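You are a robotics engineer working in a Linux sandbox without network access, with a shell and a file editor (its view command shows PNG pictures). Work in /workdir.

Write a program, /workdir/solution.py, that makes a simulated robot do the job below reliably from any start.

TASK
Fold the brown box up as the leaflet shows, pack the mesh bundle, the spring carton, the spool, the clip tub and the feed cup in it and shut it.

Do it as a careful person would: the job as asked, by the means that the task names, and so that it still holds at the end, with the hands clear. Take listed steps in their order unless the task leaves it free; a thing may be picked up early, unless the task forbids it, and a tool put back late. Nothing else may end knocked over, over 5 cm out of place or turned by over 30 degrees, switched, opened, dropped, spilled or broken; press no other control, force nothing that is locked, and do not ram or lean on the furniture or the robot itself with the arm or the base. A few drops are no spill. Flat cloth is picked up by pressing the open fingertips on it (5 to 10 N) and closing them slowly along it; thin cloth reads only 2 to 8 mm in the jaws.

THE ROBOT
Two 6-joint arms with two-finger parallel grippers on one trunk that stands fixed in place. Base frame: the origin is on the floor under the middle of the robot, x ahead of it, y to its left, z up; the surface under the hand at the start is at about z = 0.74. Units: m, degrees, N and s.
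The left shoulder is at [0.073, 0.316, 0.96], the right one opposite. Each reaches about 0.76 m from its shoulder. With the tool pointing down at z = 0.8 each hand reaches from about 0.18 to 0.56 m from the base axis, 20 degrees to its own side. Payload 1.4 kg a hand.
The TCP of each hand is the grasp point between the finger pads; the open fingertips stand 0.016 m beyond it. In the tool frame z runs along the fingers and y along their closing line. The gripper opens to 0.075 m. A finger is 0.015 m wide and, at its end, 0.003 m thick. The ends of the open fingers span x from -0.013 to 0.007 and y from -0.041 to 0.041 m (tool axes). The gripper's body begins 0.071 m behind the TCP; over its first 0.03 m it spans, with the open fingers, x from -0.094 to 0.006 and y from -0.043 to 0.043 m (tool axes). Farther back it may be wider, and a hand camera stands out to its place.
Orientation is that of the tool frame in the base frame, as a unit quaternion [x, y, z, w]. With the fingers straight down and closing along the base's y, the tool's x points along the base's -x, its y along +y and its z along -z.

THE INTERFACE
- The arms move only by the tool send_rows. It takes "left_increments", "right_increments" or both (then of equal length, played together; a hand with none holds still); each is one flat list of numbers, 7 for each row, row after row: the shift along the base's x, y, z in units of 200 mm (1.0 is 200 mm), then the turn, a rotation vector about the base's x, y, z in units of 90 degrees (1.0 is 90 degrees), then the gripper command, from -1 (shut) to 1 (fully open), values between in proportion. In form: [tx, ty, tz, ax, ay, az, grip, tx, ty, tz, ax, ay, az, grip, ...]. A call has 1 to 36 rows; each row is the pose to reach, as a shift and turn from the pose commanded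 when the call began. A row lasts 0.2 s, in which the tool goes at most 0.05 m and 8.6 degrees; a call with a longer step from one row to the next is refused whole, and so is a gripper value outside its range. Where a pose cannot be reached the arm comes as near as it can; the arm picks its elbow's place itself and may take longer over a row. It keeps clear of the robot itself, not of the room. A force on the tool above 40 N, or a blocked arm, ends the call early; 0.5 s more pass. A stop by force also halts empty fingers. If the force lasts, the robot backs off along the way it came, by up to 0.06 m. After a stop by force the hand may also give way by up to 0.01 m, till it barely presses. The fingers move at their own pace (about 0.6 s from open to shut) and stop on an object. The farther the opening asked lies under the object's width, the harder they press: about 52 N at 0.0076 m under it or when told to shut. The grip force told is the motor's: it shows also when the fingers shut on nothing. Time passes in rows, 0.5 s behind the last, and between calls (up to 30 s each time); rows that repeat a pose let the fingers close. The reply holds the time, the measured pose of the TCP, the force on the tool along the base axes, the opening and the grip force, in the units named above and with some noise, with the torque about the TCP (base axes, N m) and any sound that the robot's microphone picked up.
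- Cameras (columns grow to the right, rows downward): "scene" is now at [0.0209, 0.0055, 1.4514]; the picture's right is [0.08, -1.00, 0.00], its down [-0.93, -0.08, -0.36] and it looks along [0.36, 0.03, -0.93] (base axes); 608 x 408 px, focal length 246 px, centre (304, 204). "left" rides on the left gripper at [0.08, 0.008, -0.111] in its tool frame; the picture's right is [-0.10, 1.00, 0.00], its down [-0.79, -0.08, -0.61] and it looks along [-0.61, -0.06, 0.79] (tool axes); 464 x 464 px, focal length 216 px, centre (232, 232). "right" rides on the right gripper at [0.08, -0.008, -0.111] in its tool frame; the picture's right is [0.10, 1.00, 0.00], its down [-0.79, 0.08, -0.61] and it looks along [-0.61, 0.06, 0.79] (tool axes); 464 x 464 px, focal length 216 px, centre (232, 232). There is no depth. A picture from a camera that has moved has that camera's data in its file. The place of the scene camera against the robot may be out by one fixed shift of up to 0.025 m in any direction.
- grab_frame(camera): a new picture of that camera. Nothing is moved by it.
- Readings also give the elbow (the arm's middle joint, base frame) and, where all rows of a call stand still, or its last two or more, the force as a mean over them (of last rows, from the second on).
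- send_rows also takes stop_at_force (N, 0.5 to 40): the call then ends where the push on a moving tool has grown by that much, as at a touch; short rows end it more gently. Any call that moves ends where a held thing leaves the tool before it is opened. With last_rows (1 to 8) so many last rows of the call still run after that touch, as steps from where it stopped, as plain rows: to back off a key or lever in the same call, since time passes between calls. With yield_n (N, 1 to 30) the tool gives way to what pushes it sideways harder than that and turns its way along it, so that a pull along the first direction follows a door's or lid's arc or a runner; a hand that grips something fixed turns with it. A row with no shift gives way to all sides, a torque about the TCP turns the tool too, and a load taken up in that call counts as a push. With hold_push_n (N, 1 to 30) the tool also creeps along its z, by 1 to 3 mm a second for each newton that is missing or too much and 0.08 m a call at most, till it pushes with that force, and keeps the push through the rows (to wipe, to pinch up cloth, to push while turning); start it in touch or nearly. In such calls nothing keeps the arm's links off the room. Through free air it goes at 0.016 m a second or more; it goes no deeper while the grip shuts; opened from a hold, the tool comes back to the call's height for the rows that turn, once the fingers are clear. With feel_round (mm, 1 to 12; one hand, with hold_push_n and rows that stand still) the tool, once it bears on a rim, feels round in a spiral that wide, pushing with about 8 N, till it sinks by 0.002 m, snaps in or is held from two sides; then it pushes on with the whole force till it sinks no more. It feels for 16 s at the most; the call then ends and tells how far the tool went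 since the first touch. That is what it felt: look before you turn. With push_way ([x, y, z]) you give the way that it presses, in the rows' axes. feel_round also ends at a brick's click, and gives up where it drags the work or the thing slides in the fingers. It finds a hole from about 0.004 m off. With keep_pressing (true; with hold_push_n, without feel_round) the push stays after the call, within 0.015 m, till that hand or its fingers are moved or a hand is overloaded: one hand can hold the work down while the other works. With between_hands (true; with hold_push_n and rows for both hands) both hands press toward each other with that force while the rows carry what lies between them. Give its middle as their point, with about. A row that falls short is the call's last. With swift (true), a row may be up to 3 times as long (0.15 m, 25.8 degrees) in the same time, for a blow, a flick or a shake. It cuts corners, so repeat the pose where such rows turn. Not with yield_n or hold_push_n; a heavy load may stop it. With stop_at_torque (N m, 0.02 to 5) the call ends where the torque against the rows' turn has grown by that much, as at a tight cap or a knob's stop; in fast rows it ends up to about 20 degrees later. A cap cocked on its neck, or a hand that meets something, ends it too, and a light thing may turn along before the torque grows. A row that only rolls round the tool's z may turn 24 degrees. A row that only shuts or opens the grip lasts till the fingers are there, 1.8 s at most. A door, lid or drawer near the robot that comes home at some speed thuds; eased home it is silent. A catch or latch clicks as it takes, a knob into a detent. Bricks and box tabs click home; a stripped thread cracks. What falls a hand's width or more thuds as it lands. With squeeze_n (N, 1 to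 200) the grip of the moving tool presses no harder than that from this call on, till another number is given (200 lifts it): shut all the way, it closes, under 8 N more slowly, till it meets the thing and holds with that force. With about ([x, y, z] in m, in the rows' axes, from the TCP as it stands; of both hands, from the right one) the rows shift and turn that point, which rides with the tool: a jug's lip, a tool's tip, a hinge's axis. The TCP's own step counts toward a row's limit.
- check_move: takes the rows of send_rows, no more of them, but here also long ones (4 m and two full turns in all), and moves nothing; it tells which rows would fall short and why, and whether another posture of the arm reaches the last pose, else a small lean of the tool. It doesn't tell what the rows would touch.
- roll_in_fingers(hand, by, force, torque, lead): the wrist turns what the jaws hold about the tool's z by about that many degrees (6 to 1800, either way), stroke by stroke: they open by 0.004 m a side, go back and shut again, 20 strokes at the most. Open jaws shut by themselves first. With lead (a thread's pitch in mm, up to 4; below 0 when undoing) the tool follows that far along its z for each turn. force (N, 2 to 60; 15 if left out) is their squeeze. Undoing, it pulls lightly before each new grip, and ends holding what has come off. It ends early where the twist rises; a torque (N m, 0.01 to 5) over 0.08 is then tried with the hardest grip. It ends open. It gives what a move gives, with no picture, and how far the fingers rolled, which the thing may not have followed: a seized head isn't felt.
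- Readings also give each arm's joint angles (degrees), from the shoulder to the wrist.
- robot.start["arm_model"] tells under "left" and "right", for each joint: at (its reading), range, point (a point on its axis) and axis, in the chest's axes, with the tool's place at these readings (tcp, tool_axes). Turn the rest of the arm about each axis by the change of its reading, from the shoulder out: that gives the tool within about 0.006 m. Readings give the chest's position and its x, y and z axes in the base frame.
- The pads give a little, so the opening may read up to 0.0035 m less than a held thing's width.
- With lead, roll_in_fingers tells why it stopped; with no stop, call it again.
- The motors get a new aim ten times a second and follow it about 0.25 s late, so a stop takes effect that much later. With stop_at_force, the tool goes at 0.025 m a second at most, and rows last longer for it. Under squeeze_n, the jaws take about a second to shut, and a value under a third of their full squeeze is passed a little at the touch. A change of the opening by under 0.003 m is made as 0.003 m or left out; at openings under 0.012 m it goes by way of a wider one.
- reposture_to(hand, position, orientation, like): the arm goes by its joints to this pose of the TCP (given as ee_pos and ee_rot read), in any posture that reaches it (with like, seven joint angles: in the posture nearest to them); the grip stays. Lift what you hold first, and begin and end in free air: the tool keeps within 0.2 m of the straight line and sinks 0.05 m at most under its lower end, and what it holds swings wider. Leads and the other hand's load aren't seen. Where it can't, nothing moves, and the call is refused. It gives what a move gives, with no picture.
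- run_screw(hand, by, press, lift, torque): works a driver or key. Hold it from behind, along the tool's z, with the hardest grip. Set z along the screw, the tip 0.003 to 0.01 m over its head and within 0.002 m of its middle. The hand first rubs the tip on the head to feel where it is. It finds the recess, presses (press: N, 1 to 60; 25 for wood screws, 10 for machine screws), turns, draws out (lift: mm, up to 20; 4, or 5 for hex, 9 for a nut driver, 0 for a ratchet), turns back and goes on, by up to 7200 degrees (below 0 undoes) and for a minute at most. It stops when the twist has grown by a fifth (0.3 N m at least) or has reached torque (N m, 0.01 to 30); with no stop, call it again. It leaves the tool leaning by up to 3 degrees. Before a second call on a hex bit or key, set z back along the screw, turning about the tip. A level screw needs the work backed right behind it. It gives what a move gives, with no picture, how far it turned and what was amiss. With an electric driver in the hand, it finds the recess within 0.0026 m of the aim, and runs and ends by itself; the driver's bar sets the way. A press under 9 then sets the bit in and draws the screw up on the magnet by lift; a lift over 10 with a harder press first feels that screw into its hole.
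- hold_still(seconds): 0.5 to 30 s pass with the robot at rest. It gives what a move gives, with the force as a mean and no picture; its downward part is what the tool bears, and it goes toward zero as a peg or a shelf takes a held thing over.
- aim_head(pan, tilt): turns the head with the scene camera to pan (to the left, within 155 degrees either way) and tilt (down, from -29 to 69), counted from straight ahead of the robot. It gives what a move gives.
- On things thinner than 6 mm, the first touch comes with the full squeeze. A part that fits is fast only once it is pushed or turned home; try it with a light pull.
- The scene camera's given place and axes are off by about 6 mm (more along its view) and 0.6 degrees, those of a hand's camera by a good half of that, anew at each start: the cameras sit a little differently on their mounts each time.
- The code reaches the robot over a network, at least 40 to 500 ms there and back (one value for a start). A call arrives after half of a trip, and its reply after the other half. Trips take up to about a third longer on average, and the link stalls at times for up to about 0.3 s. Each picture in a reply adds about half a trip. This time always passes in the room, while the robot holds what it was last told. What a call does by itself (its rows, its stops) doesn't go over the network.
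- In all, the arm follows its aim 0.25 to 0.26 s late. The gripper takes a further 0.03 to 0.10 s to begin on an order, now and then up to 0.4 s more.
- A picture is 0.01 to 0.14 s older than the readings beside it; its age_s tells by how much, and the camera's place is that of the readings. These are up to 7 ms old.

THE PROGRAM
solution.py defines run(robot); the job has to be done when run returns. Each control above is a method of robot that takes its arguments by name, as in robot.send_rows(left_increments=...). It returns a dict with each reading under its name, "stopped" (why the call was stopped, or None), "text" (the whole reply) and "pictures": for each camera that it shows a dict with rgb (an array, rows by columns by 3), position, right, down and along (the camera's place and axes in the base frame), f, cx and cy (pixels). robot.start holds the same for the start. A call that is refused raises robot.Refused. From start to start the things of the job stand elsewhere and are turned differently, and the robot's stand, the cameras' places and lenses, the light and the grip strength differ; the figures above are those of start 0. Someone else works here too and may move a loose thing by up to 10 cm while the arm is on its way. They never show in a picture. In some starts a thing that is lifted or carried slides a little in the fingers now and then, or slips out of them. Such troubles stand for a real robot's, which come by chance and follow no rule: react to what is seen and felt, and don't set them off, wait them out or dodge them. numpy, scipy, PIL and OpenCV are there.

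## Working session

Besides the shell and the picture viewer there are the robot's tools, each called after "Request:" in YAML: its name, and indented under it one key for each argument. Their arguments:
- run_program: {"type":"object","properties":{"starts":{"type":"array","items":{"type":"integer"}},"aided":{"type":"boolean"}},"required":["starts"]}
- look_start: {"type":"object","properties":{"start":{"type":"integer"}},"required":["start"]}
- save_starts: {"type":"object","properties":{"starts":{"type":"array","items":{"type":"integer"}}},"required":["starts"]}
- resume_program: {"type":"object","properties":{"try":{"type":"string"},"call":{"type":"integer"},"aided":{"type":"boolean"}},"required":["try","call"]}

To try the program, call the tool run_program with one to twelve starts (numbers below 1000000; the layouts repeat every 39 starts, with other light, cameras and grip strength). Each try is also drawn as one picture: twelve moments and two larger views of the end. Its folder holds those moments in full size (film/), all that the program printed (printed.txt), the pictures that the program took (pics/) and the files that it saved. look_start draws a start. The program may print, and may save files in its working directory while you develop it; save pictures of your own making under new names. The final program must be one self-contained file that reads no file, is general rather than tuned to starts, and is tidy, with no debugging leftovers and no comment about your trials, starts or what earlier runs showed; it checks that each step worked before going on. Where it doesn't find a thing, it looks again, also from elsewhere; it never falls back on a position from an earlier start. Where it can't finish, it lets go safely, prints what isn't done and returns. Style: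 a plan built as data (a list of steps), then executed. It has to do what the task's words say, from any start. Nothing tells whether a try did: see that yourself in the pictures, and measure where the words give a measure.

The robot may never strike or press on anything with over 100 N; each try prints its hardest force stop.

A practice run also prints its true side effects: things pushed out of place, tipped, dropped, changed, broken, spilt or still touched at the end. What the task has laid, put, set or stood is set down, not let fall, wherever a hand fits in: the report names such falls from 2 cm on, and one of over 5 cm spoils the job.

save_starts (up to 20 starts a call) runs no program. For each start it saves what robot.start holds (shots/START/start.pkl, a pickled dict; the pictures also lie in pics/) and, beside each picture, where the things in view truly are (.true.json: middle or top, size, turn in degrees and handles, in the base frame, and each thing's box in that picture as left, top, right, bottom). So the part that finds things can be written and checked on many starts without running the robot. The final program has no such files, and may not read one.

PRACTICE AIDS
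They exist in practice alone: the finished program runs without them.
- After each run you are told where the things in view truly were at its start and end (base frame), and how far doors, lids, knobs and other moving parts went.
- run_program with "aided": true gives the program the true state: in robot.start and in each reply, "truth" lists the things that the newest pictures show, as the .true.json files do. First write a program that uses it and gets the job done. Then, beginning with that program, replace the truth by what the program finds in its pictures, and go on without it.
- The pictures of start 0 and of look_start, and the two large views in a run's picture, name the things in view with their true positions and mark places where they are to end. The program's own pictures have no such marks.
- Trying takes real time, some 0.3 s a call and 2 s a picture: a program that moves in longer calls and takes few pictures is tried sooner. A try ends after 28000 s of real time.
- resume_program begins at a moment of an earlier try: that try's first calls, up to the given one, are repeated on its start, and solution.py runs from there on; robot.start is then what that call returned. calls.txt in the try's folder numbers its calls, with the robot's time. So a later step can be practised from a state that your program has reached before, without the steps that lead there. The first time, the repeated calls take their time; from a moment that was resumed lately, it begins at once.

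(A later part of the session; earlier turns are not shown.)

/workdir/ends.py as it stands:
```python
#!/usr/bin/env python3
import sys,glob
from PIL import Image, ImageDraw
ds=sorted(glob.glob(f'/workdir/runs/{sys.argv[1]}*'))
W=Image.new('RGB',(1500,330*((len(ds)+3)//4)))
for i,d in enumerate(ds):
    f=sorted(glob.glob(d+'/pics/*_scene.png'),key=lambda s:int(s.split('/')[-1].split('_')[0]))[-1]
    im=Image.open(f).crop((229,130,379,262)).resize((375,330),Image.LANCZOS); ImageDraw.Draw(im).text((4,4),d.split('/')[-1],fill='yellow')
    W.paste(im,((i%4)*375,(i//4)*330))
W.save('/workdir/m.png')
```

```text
truly, at the start (base frame, m): brown box middle [0.432, 0.037, 0.741], turned 150.0 degrees; mesh bundle middle [0.665, 0.33, 0.75], turned 37.0 degrees; brown box inside top [0.431, 0.036, 0.743], turned 150.0 degrees; spring carton middle [0.433, -0.476, 0.753], turned -140.0 degrees; spool middle [0.511, 0.265, 0.752], turned -45.0 degrees; clip tub middle [0.417, 0.303, 0.754], turned 107.0 degrees; feed cup middle [0.581, -0.351, 0.755], turned 61.0 degrees; brown box lid middle [0.326, -0.146, 0.741], turned to 0.0 degrees (shut 90.0, open 0.0); brown box left lid wing middle [0.415, -0.2, 0.741], turned to 0.0 degrees (shut 90.0, open 0.0); brown box lid flap middle [0.277, -0.231, 0.741], turned to 0.0 degrees (shut 90.0, open 0.0); brown box back wall middle [0.378, -0.056, 0.741], turned to -0.0 degrees (shut 90.0, open 0.0); brown box left back ear middle [0.476, -0.112, 0.741], turned to 0.0 degrees (shut 90.0, open 0.0); brown box right lid wing middle [0.235, -0.097, 0.741], turned to 0.0 degrees (shut 90.0, open 0.0); brown box right back ear middle [0.28, 0.001, 0.741], turned to 0.0 degrees (shut 90.0, open 0.0); brown box right side middle [0.334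, 0.094, 0.741], turned to 0.0 degrees (shut 90.0, open 0.0); brown box right front ear middle [0.389, 0.189, 0.741], turned to -0.0 degrees (shut 90.0, open 0.0)
truly, at the end (base frame, m): brown box middle [0.338, -0.013, 0.741], turned -177.0 degrees; mesh bundle middle [0.302, -0.054, 0.753], turned 3.0 degrees; brown box inside top [0.338, -0.015, 0.743], turned -177.0 degrees; spring carton middle [0.383, -0.05, 0.756], turned -177.0 degrees; spool middle [0.388, 0.023, 0.755], turned -59.0 degrees; clip tub middle [0.331, 0.021, 0.757], turned 80.0 degrees; feed cup middle [0.28, 0.014, 0.758], turned -41.0 degrees; brown box right back ear middle [0.276, -0.099, 0.763], turned to 92.0 degrees (shut 90.0, open 0.0); brown box back wall middle [0.343, -0.101, 0.763], turned to 87.5 degrees (shut 90.0, open 0.0); brown box wall top middle [0.333, 0.07, 0.785], turned to 78.0 degrees (shut 90.0, open 0.0); brown box right front ear middle [0.269, 0.066, 0.763], turned to 89.6 degrees (shut 90.0, open 0.0); brown box front wall middle [0.333, 0.073, 0.763], turned to 89.5 degrees (shut 90.0, open 0.0); brown box inner wall middle [0.333, 0.066, 0.765], turned to 100.9 degrees (shut 90.0, open 0.0); brown box lid flap middle [0.334, 0.062, 0.763], turned to 85.8 degrees (shut 90.0, open 0.0); brown box left back ear middle [0.41, -0.092, 0.763], turned to 92.0 degrees (shut 90.0, open 0.0)
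truly, parts that move: brown box lid turns from 90 (shut) to 0 (open) degrees: 0 at the start, -1.5 to 93.9 on the way, 93.9 at the end; brown box left lid wing turns from 90 (shut) to 0 (open) degrees: 0 at the start, 0 to 165.2 on the way, 90.1 at the end; brown box lid flap turns from 90 (shut) to 0 (open) degrees: 0 at the start, 0 to 126.3 on the way, 85.8 at the end; brown box back wall turns from 90 (shut) to 0 (open) degrees: -0 at the start, -0.4 to 87.5 on the way, 87.5 at the end; brown box left back ear turns from 90 (shut) to 0 (open) degrees: 0 at the start, -13.7 to 172 on the way, 92 at the end; brown box right lid wing turns from 90 (shut) to 0 (open) degrees: 0 at the start, 0 to 166.6 on the way, 91.4 at the end; brown box right back ear turns from 90 (shut) to 0 (open) degrees: 0 at the start, -22.3 to 172 on the way, 92 at the end; brown box right side turns from 90 (shut) to 0 (open) degrees: 0 at the start, 0 to 144.5 on the way, 89.5 at the end

start 232: the program ran to its end; ended at 1970 s after 1010 calls; force stops 4, the hardest at 40 N; side effects: none; picture: runs/141_start232/film.png
truly, at the start (base frame, m): brown box middle [0.469, 0.09, 0.741], turned -172.0 degrees; mesh bundle middle [0.413, 0.403, 0.75], turned -147.0 degrees; brown box inside top [0.469, 0.088, 0.743], turned -172.0 degrees; spring carton middle [0.593, -0.311, 0.753], turned 46.0 degrees; spool middle [0.733, 0.431, 0.752], turned 113.0 degrees; clip tub middle [0.541, 0.429, 0.754], turned 3.0 degrees; feed cup middle [0.725, -0.195, 0.755], turned -78.0 degrees; brown box right back ear middle [0.373, -0.033, 0.741], turned to 0.0 degrees (shut 90.0, open 0.0); brown box right side middle [0.357, 0.073, 0.741], turned to 0.0 degrees (shut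 90.0, open 0.0); brown box right lid wing middle [0.398, -0.137, 0.741], turned to 0.0 degrees (shut 90.0, open 0.0); brown box back wall middle [0.485, -0.017, 0.741], turned to -0.0 degrees (shut 90.0, open 0.0); brown box right front ear middle [0.341, 0.182, 0.741], turned to -0.0 degrees (shut 90.0, open 0.0); brown box lid middle [0.5, -0.119, 0.741], turned to 0.0 degrees (shut 90.0, open 0.0); brown box lid flap middle [0.515, -0.217, 0.741], turned to 0.0 degrees (shut 90.0, open 0.0); brown box front wall middle [0.453, 0.197, 0.741], turned to -0.0 degrees (shut 90.0, open 0.0); brown box wall top middle [0.449, 0.222, 0.741], turned to -0.0 degrees (shut 90.0, open 0.0)
truly, at the end (base frame, m): brown box middle [0.387, 0.02, 0.741], turned 177.0 degrees; mesh bundle middle [0.344, -0.015, 0.753], turned 177.0 degrees; brown box inside top [0.387, 0.019, 0.743], turned 177.0 degrees; spring carton middle [0.427, -0.019, 0.756], turned -4.0 degrees; spool middle [0.44, 0.05, 0.755], turned 79.0 degrees; clip tub middle [0.385, 0.056, 0.757], turned -89.0 degrees; feed cup middle [0.332, 0.057, 0.758], turned -81.0 degrees; brown box wall top middle [0.392, 0.104, 0.785], turned to 77.1 degrees (shut 90.0, open 0.0); brown box front wall middle [0.392, 0.107, 0.763], turned to 89.5 degrees (shut 90.0, open 0.0); brown box inner wall middle [0.392, 0.1, 0.765], turned to 101.8 degrees (shut 90.0, open 0.0); brown box lid flap middle [0.392, 0.095, 0.761], turned to 84.6 degrees (shut 90.0, open 0.0); brown box right back ear middle [0.315, -0.059, 0.763], turned to 89.8 degrees (shut 90.0, open 0.0)
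truly, parts that move: brown box right back ear turns from 90 (shut) to 0 (open) degrees: 0 at the start, -26.9 to 172 on the way, 89.8 at the end; brown box right side turns from 90 (shut) to 0 (open) degrees: 0 at the start, -0.2 to 146.1 on the way, 89.6 at the end; brown box right lid wing turns from 90 (shut) to 0 (open) degrees: 0 at the start, 0 to 160.7 on the way, 87.5 at the end; brown box back wall turns from 90 (shut) to 0 (open) degrees: -0 at the start, -0.4 to 33.9 on the way, 28.9 at the end; brown box right front ear turns from 90 (shut) to 0 (open) degrees: -0 at the start, -26.9 to 152.6 on the way, 89.5 at the end; brown box lid turns from 90 (shut) to 0 (open) degrees: 0 at the start, -1.4 to 95.1 on the way, 95 at the end; brown box lid flap turns from 90 (shut) to 0 (open) degrees: 0 at the start, 0 to 123.3 on the way, 84.6 at the end; brown box front wall turns from 90 (shut) to 0 (open) degrees: -0 at the start, -0.6 to 91.1 on the way, 89.5 at the end

start 233: the program ran to its end; ended at 2075 s after 1044 calls; force stops 2, the hardest at 40 N; side effects: none; picture: runs/141_start233/film.png
truly, at the start (base frame, m): brown box middle [0.486, 0.02, 0.741], turned 172.0 degrees; mesh bundle middle [0.481, 0.412, 0.75], turned -122.0 degrees; brown box inside top [0.485, 0.019, 0.743], turned 172.0 degrees; spring carton middle [0.4, -0.344, 0.753], turned -73.0 degrees; spool middle [0.579, 0.338, 0.752], turned -174.0 degrees; clip tub middle [0.397, 0.258, 0.754], turned -79.0 degrees; feed cup middle [0.434, -0.438, 0.755], turned 47.0 degrees; brown box right back ear middle [0.359, -0.071, 0.741], turned to 0.0 degrees (shut 90.0, open 0.0); brown box right lid wing middle [0.355, -0.178, 0.741], turned to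 0.0 degrees (shut 90.0, open 0.0); brown box right side middle [0.373, 0.035, 0.741], turned to 0.0 degrees (shut 90.0, open 0.0); brown box back wall middle [0.471, -0.087, 0.741], turned to -0.0 degrees (shut 90.0, open 0.0); brown box lid middle [0.458, -0.189, 0.741], turned to 0.0 degrees (shut 90.0, open 0.0); brown box right front ear middle [0.388, 0.145, 0.741], turned to -0.0 degrees (shut 90.0, open 0.0); brown box lid flap middle [0.444, -0.287, 0.741], turned to 0.0 degrees (shut 90.0, open 0.0); brown box left lid wing middle [0.56, -0.206, 0.741], turned to 0.0 degrees (shut 90.0, open 0.0); brown box left back ear middle [0.583, -0.101, 0.741], turned to 0.0 degrees (shut 90.0, open 0.0)
truly, at the end (base frame, m): brown box middle [0.386, -0.007, 0.741], turned 177.0 degrees; mesh bundle middle [0.344, -0.045, 0.753], turned 177.0 degrees; brown box inside top [0.386, -0.009, 0.743], turned 177.0 degrees; spring carton middle [0.425, -0.051, 0.756], turned -3.0 degrees; spool middle [0.439, 0.026, 0.755], turned 33.0 degrees; clip tub middle [0.381, 0.027, 0.757], turned -68.0 degrees; feed cup middle [0.329, 0.026, 0.758], turned 59.0 degrees; brown box right back ear middle [0.315, -0.087, 0.763], turned to 91.1 degrees (shut 90.0, open 0.0); brown box right front ear middle [0.326, 0.079, 0.763], turned to 89.6 degrees (shut 90.0, open 0.0); brown box back wall middle [0.382, -0.095, 0.763], turned to 88.2 degrees (shut 90.0, open 0.0); brown box wall top middle [0.39, 0.076, 0.785], turned to 74.8 degrees (shut 90.0, open 0.0); brown box front wall middle [0.39, 0.079, 0.763], turned to 89.6 degrees (shut 90.0, open 0.0); brown box inner wall middle [0.39, 0.072, 0.765], turned to 103.9 degrees (shut 90.0, open 0.0)
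truly, parts that move: brown box right back ear turns from 90 (shut) to 0 (open) degrees: 0 at the start, -26.1 to 172 on the way, 91.1 at the end; brown box right lid wing turns from 90 (shut) to 0 (open) degrees: 0 at the start, 0 to 167.8 on the way, 87.5 at the end; brown box right side turns from 90 (shut) to 0 (open) degrees: 0 at the start, 0 to 145.8 on the way, 89.5 at the end; brown box back wall turns from 90 (shut) to 0 (open) degrees: -0 at the start, -0.5 to 88.2 on the way, 88.2 at the end; brown box lid turns from 90 (shut) to 0 (open) degrees: 0 at the start, -1.3 to 94.2 on the way, 94.1 at the end; brown box right front ear turns from 90 (shut) to 0 (open) degrees: -0 at the start, -26.1 to 152.6 on the way, 89.6 at the end; brown box lid flap turns from 90 (shut) to 0 (open) degrees: 0 at the start, 0 to 126.6 on the way, 85.8 at the end; brown box left lid wing turns from 90 (shut) to 0 (open) degrees: 0 at the start, 0 to 165.6 on the way, 87.5 at the end
fold the near side up: the box is not to be made out
roll the inner wall over and lock its tabs: the tabs have not caught

start 238: the program ran to its end; ended at 2056 s after 1045 calls; force stops 6, the hardest at 40 N; side effects: none; picture: runs/141_start238/film.png
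truly, at the start (base frame, m): brown box middle [0.286, -0.059, 0.741], turned -4.0 degrees; mesh bundle middle [0.301, 0.34, 0.75], turned 115.0 degrees; brown box inside top [0.286, -0.058, 0.743], turned -4.0 degrees; spring carton middle [0.361, -0.518, 0.753], turned 166.0 degrees; spool middle [0.393, 0.386, 0.752], turned -105.0 degrees; clip tub middle [0.451, 0.272, 0.754], turned -94.0 degrees; feed cup middle [0.415, -0.327, 0.755], turned 109.0 degrees; brown box lid middle [0.302, 0.151, 0.741], turned to 0.0 degrees (shut 90.0, open 0.0); brown box back wall middle [0.294, 0.049, 0.741], turned to -0.0 degrees (shut 90.0, open 0.0); brown box right lid wing middle [0.405, 0.146, 0.741], turned to 0.0 degrees (shut 90.0, open 0.0); brown box left lid wing middle [0.199, 0.162, 0.741], turned to 0.0 degrees (shut 90.0, open 0.0); brown box right back ear middle [0.406, 0.039, 0.741], turned to 0.0 degrees (shut 90.0, open 0.0); brown box lid flap middle [0.309, 0.25, 0.741], turned to 0.0 degrees (shut 90.0, open 0.0); brown box left back ear middle [0.181, 0.056, 0.741], turned to 0.0 degrees (shut 90.0, open 0.0); brown box right side middle [0.399, -0.068, 0.741], turned to 0.0 degrees (shut 90.0, open 0.0); brown box left side middle [0.173, -0.051, 0.741], turned to 0.0 degrees (shut 90.0, open 0.0)
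truly, at the end (base frame, m): brown box middle [0.336, -0.008, 0.741], turned -2.0 degrees; mesh bundle middle [0.298, -0.038, 0.753], turned 178.0 degrees; brown box inside top [0.336, -0.006, 0.743], turned -2.0 degrees; spring carton middle [0.374, -0.043, 0.756], turned 178.0 degrees; spool middle [0.39, 0.03, 0.755], turned -123.0 degrees; clip tub middle [0.334, 0.033, 0.757], turned 168.0 degrees; brown box wall top middle [0.333, -0.092, 0.785], turned to 77.8 degrees (shut 90.0, open 0.0); brown box left front ear middle [0.268, -0.089, 0.763], turned to 89.6 degrees (shut 90.0, open 0.0); brown box front wall middle [0.332, -0.095, 0.763], turned to 89.5 degrees (shut 90.0, open 0.0); brown box inner wall middle [0.333, -0.088, 0.765], turned to 101.1 degrees (shut 90.0, open 0.0); brown box left back ear middle [0.272, 0.078, 0.763], turned to 90.2 degrees (shut 90.0, open 0.0); brown box back wall middle [0.339, 0.079, 0.763], turned to 87.6 degrees (shut 90.0, open 0.0)
truly, parts that move: brown box lid turns from 90 (shut) to 0 (open) degrees: 0 at the start, -1.3 to 94.9 on the way, 94.7 at the end; brown box back wall turns from 90 (shut) to 0 (open) degrees: -0 at the start, -0.5 to 90 on the way, 87.6 at the end; brown box right lid wing turns from 90 (shut) to 0 (open) degrees: 0 at the start, 0 to 165.1 on the way, 89.6 at the end; brown box left lid wing turns from 90 (shut) to 0 (open) degrees: 0 at the start, 0 to 164.7 on the way, 89.3 at the end; brown box right back ear turns from 90 (shut) to 0 (open) degrees: 0 at the start, -19 to 172 on the way, 89.8 at the end; brown box lid flap turns from 90 (shut) to 0 (open) degrees: 0 at the start, 0 to 131.1 on the way, 85 at the end; brown box left back ear turns from 90 (shut) to 0 (open) degrees: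 0 at the start, -28.2 to 172 on the way, 90.2 at the end; brown box right side turns from 90 (shut) to 0 (open) degrees: 0 at the start, 0 to 143.4 on the way, 89.6 at the end
get the clip tub out of the way: the clip tub slipped out
fold the near side up: the near side stands at 51 degrees

start 240: the program ran to its end; ended at 1948 s after 906 calls; force stops 2, the hardest at 40 N; side effects: none; picture: runs/141_start240/film.png
truly, at the start (base frame, m): brown box middle [0.41, -0.126, 0.741], turned 6.0 degrees; mesh bundle middle [0.549, 0.241, 0.75], turned -141.0 degrees; brown box inside top [0.409, -0.124, 0.743], turned 6.0 degrees; spring carton middle [0.318, -0.37, 0.753], turned 62.0 degrees; spool middle [0.388, 0.398, 0.752], turned -174.0 degrees; clip tub middle [0.522, 0.416, 0.754], turned 120.0 degrees; feed cup middle [0.505, -0.459, 0.755], turned 76.0 degrees; brown box left side middle [0.297, -0.138, 0.741], turned to 0.0 degrees (shut 90.0, open 0.0); brown box front wall middle [0.421, -0.234, 0.741], turned to -0.0 degrees (shut 90.0, open 0.0); brown box left front ear middle [0.309, -0.247, 0.741], turned to -0.0 degrees (shut 90.0, open 0.0); brown box wall top middle [0.423, -0.258, 0.741], turned to -0.0 degrees (shut 90.0, open 0.0); brown box inner wall middle [0.426, -0.283, 0.741], turned to 0.0 degrees (shut 90.0, open 0.0); brown box left back ear middle [0.286, -0.03, 0.741], turned to 0.0 degrees (shut 90.0, open 0.0); brown box back wall middle [0.399, -0.018, 0.741], turned to -0.0 degrees (shut 90.0, open 0.0); brown box right side middle [0.522, -0.114, 0.741], turned to 0.0 degrees (shut 90.0, open 0.0); brown box right front ear middle [0.533, -0.224, 0.741], turned to -0.0 degrees (shut 90.0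, open 0.0)
truly, at the end (base frame, m): brown box middle [0.338, -0.008, 0.741], turned -3.0 degrees; mesh bundle middle [0.294, -0.037, 0.753], turned 177.0 degrees; brown box inside top [0.338, -0.007, 0.743], turned -3.0 degrees; spring carton middle [0.378, -0.043, 0.756], turned -3.0 degrees; spool middle [0.393, 0.028, 0.755], turned 170.0 degrees; clip tub middle [0.338, 0.033, 0.757], turned 103.0 degrees; brown box left back ear middle [0.275, 0.078, 0.763], turned to 91.4 degrees (shut 90.0, open 0.0); brown box wall top middle [0.332, -0.092, 0.785], turned to 77.8 degrees (shut 90.0, open 0.0); brown box back wall middle [0.343, 0.079, 0.763], turned to 88.4 degrees (shut 90.0, open 0.0); brown box left front ear middle [0.268, -0.088, 0.763], turned to 89.6 degrees (shut 90.0, open 0.0); brown box front wall middle [0.332, -0.095, 0.763], turned to 89.5 degrees (shut 90.0, open 0.0); brown box inner wall middle [0.333, -0.088, 0.765], turned to 101.0 degrees (shut 90.0, open 0.0); brown box lid flap middle [0.333, -0.084, 0.761], turned to 86.0 degrees (shut 90.0, open 0.0); brown box right back ear middle [0.41, 0.07, 0.763], turned to 91.4 degrees (shut 90.0, open 0.0)
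truly, parts that move: brown box left side turns from 90 (shut) to 0 (open) degrees: 0 at the start, 0 to 147.7 on the way, 89.5 at the end; brown box front wall turns from 90 (shut) to 0 (open) degrees: -0 at the start, -0.8 to 90.6 on the way, 89.5 at the end; brown box left front ear turns from 90 (shut) to 0 (open) degrees: -0 at the start, -31 to 156 on the way, 89.6 at the end; brown box wall top turns from 90 (shut) to 0 (open) degrees: -0 at the start, -1.2 to 80.2 on the way, 77.8 at the end; brown box inner wall turns from 90 (shut) to 0 (open) degrees: 0 at the start, 0 to 130.8 on the way, 101 at the end; brown box left back ear turns from 90 (shut) to 0 (open) degrees: 0 at the start, -31 to 171.8 on the way, 91.4 at the end; brown box back wall turns from 90 (shut) to 0 (open) degrees: -0 at the start, -0.3 to 88.4 on the way, 88.4 at the end; brown box right side turns from 90 (shut) to 0 (open) degrees: 0 at the start, 0 to 140.9 on the way, 89.5 at the end
fold the near side up: stopped in row 1 (right hand): the force on the tool passed its limit at 40 N (the readings are from after the stop); the commanded pose is now the measured one
fold the near side up: stopped in row 1 (right hand): the force on the tool passed its limit at 40 N (the readings are from after the stop); the commanded pose is now the measured one

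start 241: the program ran to its end; ended at 2064 s after 988 calls; force stops 4, the hardest at 40 N; side effects: none; picture: runs/141_start241/film.png
truly, at the start (base frame, m): brown box middle [0.392, -0.021, 0.741], turned -20.0 degrees; mesh bundle middle [0.294, 0.39, 0.75], turned -126.0 degrees; brown box inside top [0.393, -0.019, 0.743], turned -20.0 degrees; spring carton middle [0.383, -0.302, 0.753], turned -139.0 degrees; spool middle [0.591, 0.452, 0.752], turned -41.0 degrees; clip tub middle [0.619, 0.325, 0.754], turned -68.0 degrees; feed cup middle [0.502, -0.314, 0.755], turned 7.0 degrees; brown box wall top middle [0.347, -0.146, 0.741], turned to -0.0 degrees (shut 90.0, open 0.0); brown box front wall middle [0.356, -0.123, 0.741], turned to -0.0 degrees (shut 90.0, open 0.0); brown box left lid wing middle [0.367, 0.216, 0.741], turned to 0.0 degrees (shut 90.0, open 0.0); brown box inner wall middle [0.339, -0.169, 0.741], turned to 0.0 degrees (shut 90.0, open 0.0); brown box left front ear middle [0.249, -0.087, 0.741], turned to -0.0 degrees (shut 90.0, open 0.0); brown box left back ear middle [0.322, 0.119, 0.741], turned to 0.0 degrees (shut 90.0, open 0.0); brown box left side middle [0.285, 0.017, 0.741], turned to 0.0 degrees (shut 90.0, open 0.0); brown box lid middle [0.463, 0.178, 0.741], turned to 0.0 degrees (shut 90.0, open 0.0); brown box right front ear middle [0.461, -0.163, 0.741], turned to -0.0 degrees (shut 90.0, open 0.0)
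truly, at the end (base frame, m): brown box middle [0.338, 0.006, 0.741], turned 0.0 degrees; mesh bundle middle [0.297, -0.028, 0.753], turned 179.0 degrees; brown box inside top [0.338, 0.008, 0.743], turned 0.0 degrees; spring carton middle [0.38, -0.026, 0.756], turned 180.0 degrees; spool middle [0.388, 0.046, 0.755], turned 48.0 degrees; clip tub middle [0.333, 0.044, 0.757], turned -55.0 degrees; brown box wall top middle [0.337, -0.077, 0.785], turned to 78.0 degrees (shut 90.0, open 0.0); brown box left back ear middle [0.271, 0.09, 0.763], turned to 90.0 degrees (shut 90.0, open 0.0); brown box left front ear middle [0.273, -0.077, 0.763], turned to 89.6 degrees (shut 90.0, open 0.0); brown box front wall middle [0.337, -0.081, 0.763], turned to 89.5 degrees (shut 90.0, open 0.0); brown box back wall middle [0.338, 0.094, 0.763], turned to 87.4 degrees (shut 90.0, open 0.0); brown box inner wall middle [0.337, -0.074, 0.765], turned to 100.8 degrees (shut 90.0, open 0.0)
truly, parts that move: brown box wall top turns from 90 (shut) to 0 (open) degrees: -0 at the start, -1 to 80.4 on the way, 78 at the end; brown box front wall turns from 90 (shut) to 0 (open) degrees: -0 at the start, -0.5 to 90.6 on the way, 89.5 at the end; brown box left lid wing turns from 90 (shut) to 0 (open) degrees: 0 at the start, 0 to 161.5 on the way, 87.5 at the end; brown box inner wall turns from 90 (shut) to 0 (open) degrees: 0 at the start, 0 to 130.1 on the way, 100.8 at the end; brown box left front ear turns from 90 (shut) to 0 (open) degrees: -0 at the start, -32.6 to 158.3 on the way, 89.6 at the end; brown box left back ear turns from 90 (shut) to 0 (open) degrees: 0 at the start, -32.5 to 172 on the way, 90 at the end; brown box left side turns from 90 (shut) to 0 (open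) degrees: 0 at the start, 0 to 148 on the way, 89.6 at the end; brown box lid turns from 90 (shut) to 0 (open) degrees: 0 at the start, -1.4 to 94.9 on the way, 94.9 at the end

start 244: the program ran to its end; ended at 630 s after 273 calls; force stops 0; side effects: sp clips was dropped, not set down; clip tub was let fall 6 cm into its place; picture: runs/141_start244/film.png
truly, at the start (base frame, m): brown box middle [0.516, 0.19, 0.741], turned -173.0 degrees; mesh bundle middle [0.383, 0.436, 0.75], turned 58.0 degrees; brown box inside top [0.516, 0.189, 0.743], turned -173.0 degrees; spring carton middle [0.385, -0.114, 0.753], turned -88.0 degrees; spool middle [0.578, 0.434, 0.752], turned -7.0 degrees; clip tub middle [0.707, 0.422, 0.754], turned 27.0 degrees; feed cup middle [0.667, -0.315, 0.755], turned -136.0 degrees; brown box right front ear middle [0.389, 0.285, 0.741], turned to -0.0 degrees (shut 90.0, open 0.0); brown box right side middle [0.403, 0.176, 0.741], turned to 0.0 degrees (shut 90.0, open 0.0); brown box right lid wing middle [0.44, -0.035, 0.741], turned to 0.0 degrees (shut 90.0, open 0.0); brown box right back ear middle [0.417, 0.069, 0.741], turned to 0.0 degrees (shut 90.0, open 0.0); brown box wall top middle [0.498, 0.322, 0.741], turned to -0.0 degrees (shut 90.0, open 0.0); brown box front wall middle [0.502, 0.298, 0.741], turned to -0.0 degrees (shut 90.0, open 0.0); brown box inner wall middle [0.495, 0.347, 0.741], turned to 0.0 degrees (shut 90.0, open 0.0); brown box lid middle [0.543, -0.019, 0.741], turned to 0.0 degrees (shut 90.0, open 0.0); brown box back wall middle [0.529, 0.083, 0.741], turned to -0.0 degrees (shut 90.0, open 0.0)
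truly, at the end (base frame, m): brown box middle [0.516, 0.19, 0.741], turned -173.0 degrees; mesh bundle middle [0.383, 0.436, 0.75], turned 58.0 degrees; brown box inside top [0.516, 0.189, 0.743], turned -173.0 degrees; spring carton middle [0.405, -0.341, 0.753], turned -180.0 degrees; spool middle [0.416, 0.516, 0.752], turned -100.0 degrees; clip tub middle [0.641, 0.506, 0.754], turned 42.0 degrees; feed cup middle [0.667, -0.315, 0.755], turned -136.0 degrees; brown box right front ear middle [0.389, 0.285, 0.741], turned to -0.0 degrees (shut 90.0, open 0.0); brown box right side middle [0.403, 0.176, 0.741], turned to 0.0 degrees (shut 90.0, open 0.0); brown box inner wall middle [0.495, 0.347, 0.741], turned to 0.0 degrees (shut 90.0, open 0.0); brown box wall top middle [0.498, 0.322, 0.741], turned to -0.0 degrees (shut 90.0, open 0.0); brown box front wall middle [0.502, 0.298, 0.741], turned to -0.0 degrees (shut 90.0, open 0.0)
truly, parts that move: brown box right front ear turns from 90 (shut) to 0 (open) degrees: -0 at the start, -0 to -0 on the way, -0 at the end; brown box right side turns from 90 (shut) to 0 (open) degrees: 0 at the start, 0 to 0 on the way, 0 at the end; brown box right lid wing turns from 90 (shut) to 0 (open) degrees: 0 at the start, 0 to 0 on the way, 0 at the end; brown box right back ear turns from 90 (shut) to 0 (open) degrees: 0 at the start, 0 to 0 on the way, 0 at the end; brown box wall top turns from 90 (shut) to 0 (open) degrees: -0 at the start, -0 to -0 on the way, -0 at the end; brown box front wall turns from 90 (shut) to 0 (open) degrees: -0 at the start, -0 to -0 on the way, -0 at the end; brown box inner wall turns from 90 (shut) to 0 (open) degrees: 0 at the start, 0 to 0 on the way, 0 at the end; brown box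 lid turns from 90 (shut) to 0 (open) degrees: 0 at the start, 0 to 0 on the way, 0 at the end
get the spring carton out of the way: the spring carton slipped out
get the clip tub out of the way: not found: clip tub
get the clip tub out of the way: not found: clip tub
get the clip tub out of the way: not found: clip tub
get the clip tub out of the way: not found: clip tub
get the clip tub out of the way: not found: clip tub
get the clip tub out of the way: not found: clip tub
Not done: get the clip tub out of the way; get the feed cup out of the way; square the blank; start the inner wall's crease; fold the far side up; fold the near side up; square the blank; turn the front ears in; crease the inner wall; straighten the far side; straighten the near side; raise the front wall; roll the inner wall over and lock its tabs; square the box; turn the back ears in; fold the far lid wing; fold the near lid wing; fold the lid flap; raise the back wall; bring the box between the hands; pack the mesh bundle; pack the spring carton; pack the spool; pack the clip tub; pack the feed cup; shut the lid

start 248: the program ran to its end; ended at 1913 s after 971 calls; force stops 1, the hardest at 40 N; side effects: none; picture: runs/141_start248/film.png
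truly, at the start (base frame, m): brown box middle [0.508, 0.057, 0.741], turned -169.0 degrees; mesh bundle middle [0.644, 0.272, 0.75], turned -153.0 degrees; brown box inside top [0.508, 0.056, 0.743], turned -169.0 degrees; spring carton middle [0.545, -0.431, 0.753], turned -179.0 degrees; spool middle [0.781, 0.284, 0.752], turned -92.0 degrees; clip tub middle [0.519, 0.432, 0.754], turned 72.0 degrees; feed cup middle [0.347, -0.256, 0.755], turned -164.0 degrees; brown box right back ear middle [0.418, -0.07, 0.741], turned to 0.0 degrees (shut 90.0, open 0.0); brown box right side middle [0.397, 0.035, 0.741], turned to 0.0 degrees (shut 90.0, open 0.0); brown box right lid wing middle [0.448, -0.173, 0.741], turned to 0.0 degrees (shut 90.0, open 0.0); brown box right front ear middle [0.376, 0.144, 0.741], turned to -0.0 degrees (shut 90.0, open 0.0); brown box back wall middle [0.529, -0.049, 0.741], turned to -0.0 degrees (shut 90.0, open 0.0); brown box lid middle [0.549, -0.15, 0.741], turned to 0.0 degrees (shut 90.0, open 0.0); brown box front wall middle [0.487, 0.164, 0.741], turned to -0.0 degrees (shut 90.0, open 0.0); brown box wall top middle [0.482, 0.188, 0.741], turned to -0.0 degrees (shut 90.0, open 0.0); brown box inner wall middle [0.477, 0.212, 0.741], turned to 0.0 degrees (shut 90.0, open 0.0)
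truly, at the end (base frame, m): brown box middle [0.388, 0.009, 0.741], turned -179.0 degrees; mesh bundle middle [0.35, -0.031, 0.753], turned -180.0 degrees; brown box inside top [0.388, 0.007, 0.743], turned -179.0 degrees; spring carton middle [0.43, -0.03, 0.756], turned -179.0 degrees; spool middle [0.44, 0.044, 0.755], turned -122.0 degrees; clip tub middle [0.385, 0.043, 0.757], turned -3.0 degrees; feed cup middle [0.332, 0.037, 0.758], turned -164.0 degrees; brown box right front ear middle [0.323, 0.091, 0.763], turned to 89.5 degrees (shut 90.0, open 0.0); brown box wall top middle [0.387, 0.092, 0.785], turned to 78.1 degrees (shut 90.0, open 0.0); brown box right back ear middle [0.322, -0.074, 0.763], turned to 92.1 degrees (shut 90.0, open 0.0); brown box front wall middle [0.387, 0.096, 0.763], turned to 89.5 degrees (shut 90.0, open 0.0); brown box inner wall middle [0.387, 0.088, 0.765], turned to 100.7 degrees (shut 90.0, open 0.0); brown box back wall middle [0.389, -0.078, 0.763], turned to 88.9 degrees (shut 90.0, open 0.0); brown box lid flap middle [0.387, 0.085, 0.761], turned to 86.7 degrees (shut 90.0, open 0.0)
truly, parts that move: brown box right back ear turns from 90 (shut) to 0 (open) degrees: 0 at the start, -23 to 172 on the way, 92.1 at the end; brown box right side turns from 90 (shut) to 0 (open) degrees: 0 at the start, 0 to 144.6 on the way, 89.5 at the end; brown box right lid wing turns from 90 (shut) to 0 (open) degrees: 0 at the start, 0 to 163.9 on the way, 89.6 at the end; brown box right front ear turns from 90 (shut) to 0 (open) degrees: -0 at the start, -23 to 154.6 on the way, 89.5 at the end; brown box back wall turns from 90 (shut) to 0 (open) degrees: -0 at the start, -0.3 to 88.9 on the way, 88.9 at the end; brown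 box lid turns from 90 (shut) to 0 (open) degrees: 0 at the start, -1.3 to 93.4 on the way, 93.4 at the end; brown box front wall turns from 90 (shut) to 0 (open) degrees: -0 at the start, -0.7 to 90.8 on the way, 89.5 at the end; brown box wall top turns from 90 (shut) to 0 (open) degrees: -0 at the start, -1.4 to 80.5 on the way, 78.1 at the end

start 253: the program ran to its end; ended at 1825 s after 980 calls; force stops 1, the hardest at 40 N; side effects: none; picture: runs/141_start253/film.png
truly, at the start (base frame, m): brown box middle [0.3, -0.06, 0.741], turned 6.0 degrees; mesh bundle middle [0.364, 0.446, 0.75], turned -14.0 degrees; brown box inside top [0.3, -0.059, 0.743], turned 6.0 degrees; spring carton middle [0.416, -0.499, 0.753], turned 15.0 degrees; spool middle [0.218, 0.379, 0.752], turned 29.0 degrees; clip tub middle [0.364, 0.349, 0.754], turned 71.0 degrees; feed cup middle [0.353, -0.355, 0.755], turned -18.0 degrees; brown box right lid wing middle [0.382, 0.163, 0.741], turned to 0.0 degrees (shut 90.0, open 0.0); brown box lid middle [0.279, 0.15, 0.741], turned to 0.0 degrees (shut 90.0, open 0.0); brown box lid flap middle [0.269, 0.248, 0.741], turned to 0.0 degrees (shut 90.0, open 0.0); brown box left side middle [0.188, -0.072, 0.741], turned to 0.0 degrees (shut 90.0, open 0.0); brown box front wall middle [0.311, -0.168, 0.741], turned to -0.0 degrees (shut 90.0, open 0.0); brown box left front ear middle [0.199, -0.181, 0.741], turned to -0.0 degrees (shut 90.0, open 0.0); brown box right back ear middle [0.402, 0.058, 0.741], turned to 0.0 degrees (shut 90.0, open 0.0); brown box wall top middle [0.314, -0.193, 0.741], turned to -0.0 degrees (shut 90.0, open 0.0); brown box back wall middle [0.289, 0.047, 0.741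], turned to -0.0 degrees (shut 90.0, open 0.0)
truly, at the end (base frame, m): brown box middle [0.33, -0.021, 0.741], turned 2.0 degrees; mesh bundle middle [0.291, -0.054, 0.753], turned 1.0 degrees; brown box inside top [0.33, -0.019, 0.743], turned 2.0 degrees; spring carton middle [0.372, -0.053, 0.756], turned 2.0 degrees; spool middle [0.378, 0.022, 0.755], turned -31.0 degrees; clip tub middle [0.324, 0.019, 0.757], turned 71.0 degrees; brown box wall top middle [0.334, -0.104, 0.785], turned to 77.1 degrees (shut 90.0, open 0.0); brown box left front ear middle [0.269, -0.107, 0.763], turned to 89.6 degrees (shut 90.0, open 0.0); brown box front wall middle [0.334, -0.107, 0.763], turned to 89.5 degrees (shut 90.0, open 0.0); brown box inner wall middle [0.333, -0.1, 0.765], turned to 101.7 degrees (shut 90.0, open 0.0); brown box left back ear middle [0.259, 0.06, 0.763], turned to 89.8 degrees (shut 90.0, open 0.0); brown box back wall middle [0.326, 0.067, 0.763], turned to 87.3 degrees (shut 90.0, open 0.0)
truly, parts that move: brown box right lid wing turns from 90 (shut) to 0 (open) degrees: 0 at the start, 0 to 166 on the way, 89.7 at the end; brown box lid turns from 90 (shut) to 0 (open) degrees: 0 at the start, -1.3 to 95 on the way, 95 at the end; brown box lid flap turns from 90 (shut) to 0 (open) degrees: 0 at the start, 0 to 119.4 on the way, 84.6 at the end; brown box left side turns from 90 (shut) to 0 (open) degrees: 0 at the start, 0 to 147.6 on the way, 89.4 at the end; brown box front wall turns from 90 (shut) to 0 (open) degrees: -0 at the start, -11 to 90.7 on the way, 89.5 at the end; brown box left front ear turns from 90 (shut) to 0 (open) degrees: -0 at the start, -30.8 to 156.2 on the way, 89.6 at the end; brown box right back ear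 turns from 90 (shut) to 0 (open) degrees: 0 at the start, -18.9 to 172 on the way, 87.3 at the end; brown box wall top turns from 90 (shut) to 0 (open) degrees: -0 at the start, -1.6 to 79.8 on the way, 77.1 at the end
square the blank: out of reach
turn the front ears in: the front ears spring back
```

```bash
cd /workdir; for d in runs/141*; do echo "== $d"; cut -c1-120 $d/printed.txt; done; python3 ends.py 141
```

```text
== runs/141_start228
fold the far side up: stopped in row 7 (right hand): the force on the tool passed its limit at 40 N (the readings are fr
roll the inner wall over and lock its tabs: out of reach
pack the spool: the spool is not in the fingers
== runs/141_start229
get the spring carton out of the way: the spring carton slipped out
== runs/141_start230
== runs/141_start231
== runs/141_start232
== runs/141_start233
fold the near side up: the box is not to be made out
roll the inner wall over and lock its tabs: the tabs have not caught
== runs/141_start238
get the clip tub out of the way: the clip tub slipped out
fold the near side up: the near side stands at 51 degrees
== runs/141_start240
fold the near side up: stopped in row 1 (right hand): the force on the tool passed its limit at 40 N (the readings are f
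fold the near side up: stopped in row 1 (right hand): the force on the tool passed its limit at 40 N (the readings are f
== runs/141_start241
== runs/141_start244
get the spring carton out of the way: the spring carton slipped out
get the clip tub out of the way: not found: clip tub
get the clip tub out of the way: not found: clip tub
get the clip tub out of the way: not found: clip tub
get the clip tub out of the way: not found: clip tub
get the clip tub out of the way: not found: clip tub
get the clip tub out of the way: not found: clip tub
Not done: get the clip tub out of the way; get the feed cup out of the way; square the blank; start the inner wall's cre
== runs/141_start248
== runs/141_start253
square the blank: out of reach
turn the front ears in: the front ears spring back
```

View /workdir/m.png

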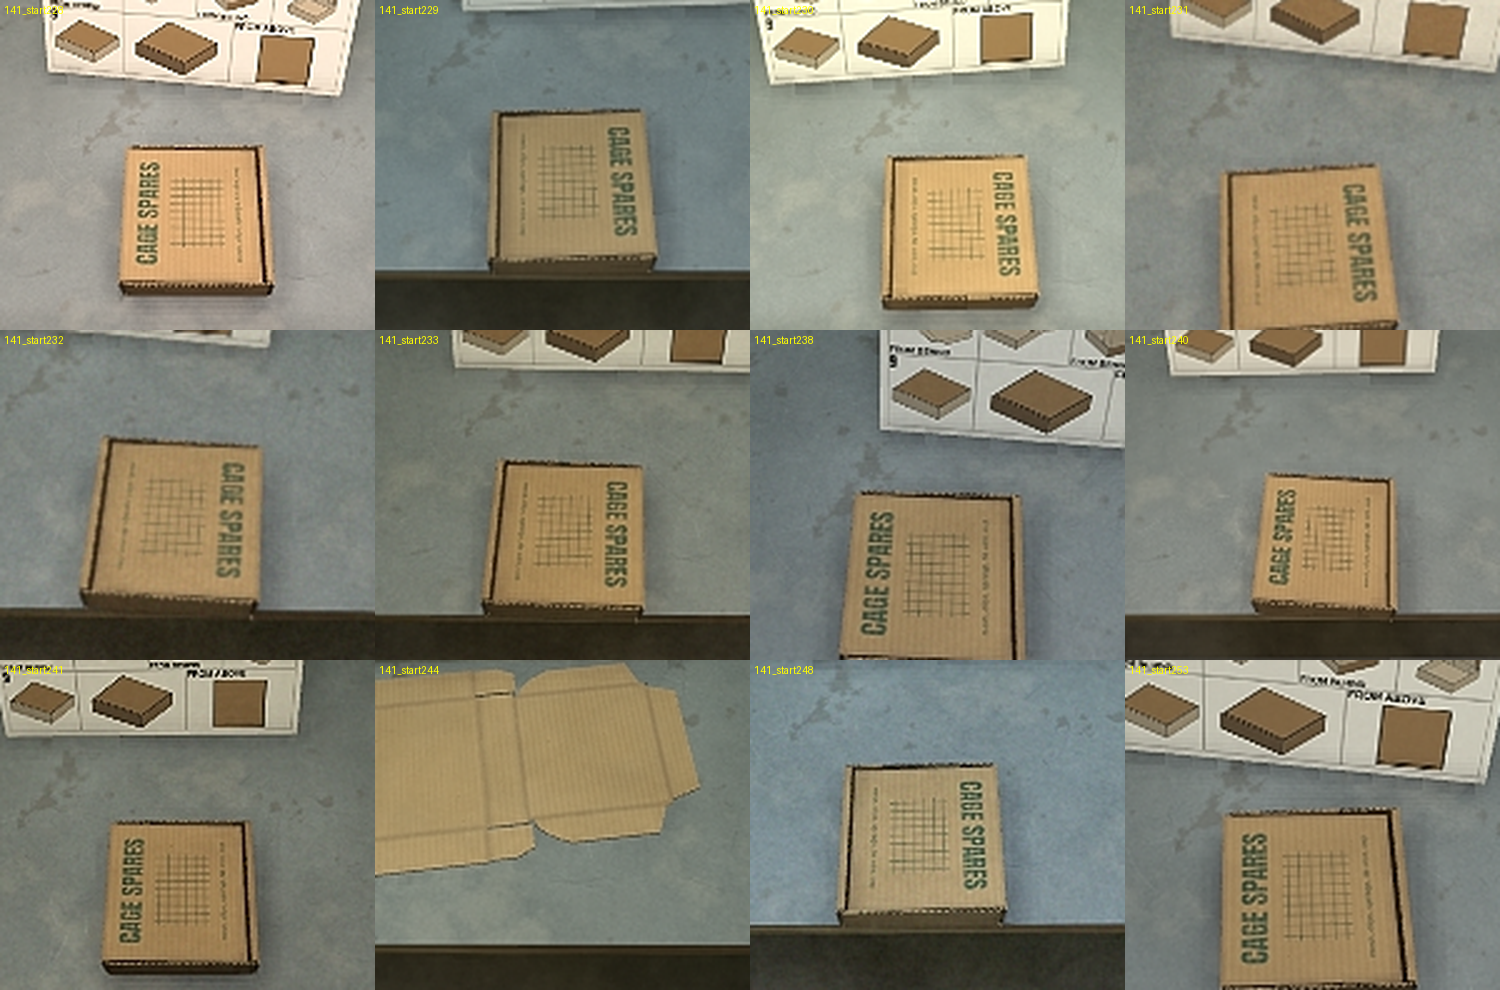

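```bash
cd /workdir; md5sum solution.py old/final_140.py; cat runs/141_start244/printed.txt; ls runs/141_start244 runs/141_start244/pics | head -80; wc -l solution.py src/*
```

```text
4893b0af2148fd58ae5b7400d0763dc8  solution.py
4893b0af2148fd58ae5b7400d0763dc8  old/final_140.py
get the spring carton out of the way: the spring carton slipped out
get the clip tub out of the way: not found: clip tub
get the clip tub out of the way: not found: clip tub
get the clip tub out of the way: not found: clip tub
get the clip tub out of the way: not found: clip tub
get the clip tub out of the way: not found: clip tub
get the clip tub out of the way: not found: clip tub
Not done: get the clip tub out of the way; get the feed cup out of the way; square the blank; start the inner wall's crease; fold the far side up; fold the near side up; square the blank; turn the front ears in; crease the inner wall; straighten the far side; straighten the near side; raise the front wall; roll the inner wall over and lock its tabs; square the box; turn the back ears in; fold the far lid wing; fold the near lid wing; fold the lid flap; raise the back wall; bring the box between the hands; pack the mesh bundle; pack the spring carton; pack the spool; pack the clip tub; pack the feed cup; shut the lid
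runs/141_start244:
calls.txt
film
film.png
pics
printed.txt
solution.py

runs/141_start244/pics:
000_left.json
000_left.png
000_right.json
000_right.png
000_scene.json
000_scene.png
003_scene.json
003_scene.png
004_left.json
004_left.png
009_left.json
009_left.png
011_left.json
011_left.png
014_left.json
014_left.png
017_left.json
017_left.png
019_left.json
019_left.png
022_right.json
022_right.png
027_right.json
027_right.png
029_right.json
029_right.png
032_right.json
032_right.png
035_right.json
035_right.png
037_right.json
037_right.png
040_scene.json
040_scene.png
041_scene.json
041_scene.png
042_scene.json
042_scene.png
045_right.json
045_right.png
061_scene.json
061_scene.png
062_scene.json
062_scene.png
063_scene.json
063_scene.png
066_right.json
066_right.png
079_right.json
079_right.png
081_scene.json
081_scene.png
086_left.json
086_left.png
089_left.json
089_left.png
103_left.json
103_left.png
106_scene.json
106_scene.png
108_left.json
108_left.png
121_scene.json
121_scene.png
123_left.json
123_left.png
128_right.json
128_right.png
132_left.json
132_left.png
135_right.json
  1977 solution.py
   218 src/00_head.py
    66 src/05_box.py
   270 src/10_rig.py
   255 src/20_see.py
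   104 src/25_things.py
   216 src/30_moves.py
   249 src/35_handle.py
   174 src/40_fold.py
    36 src/45_ears.py
   197 src/50_front.py
   134 src/60_lid.py
    60 src/70_plan.py
   110 src/dev.py
  4066 total
```

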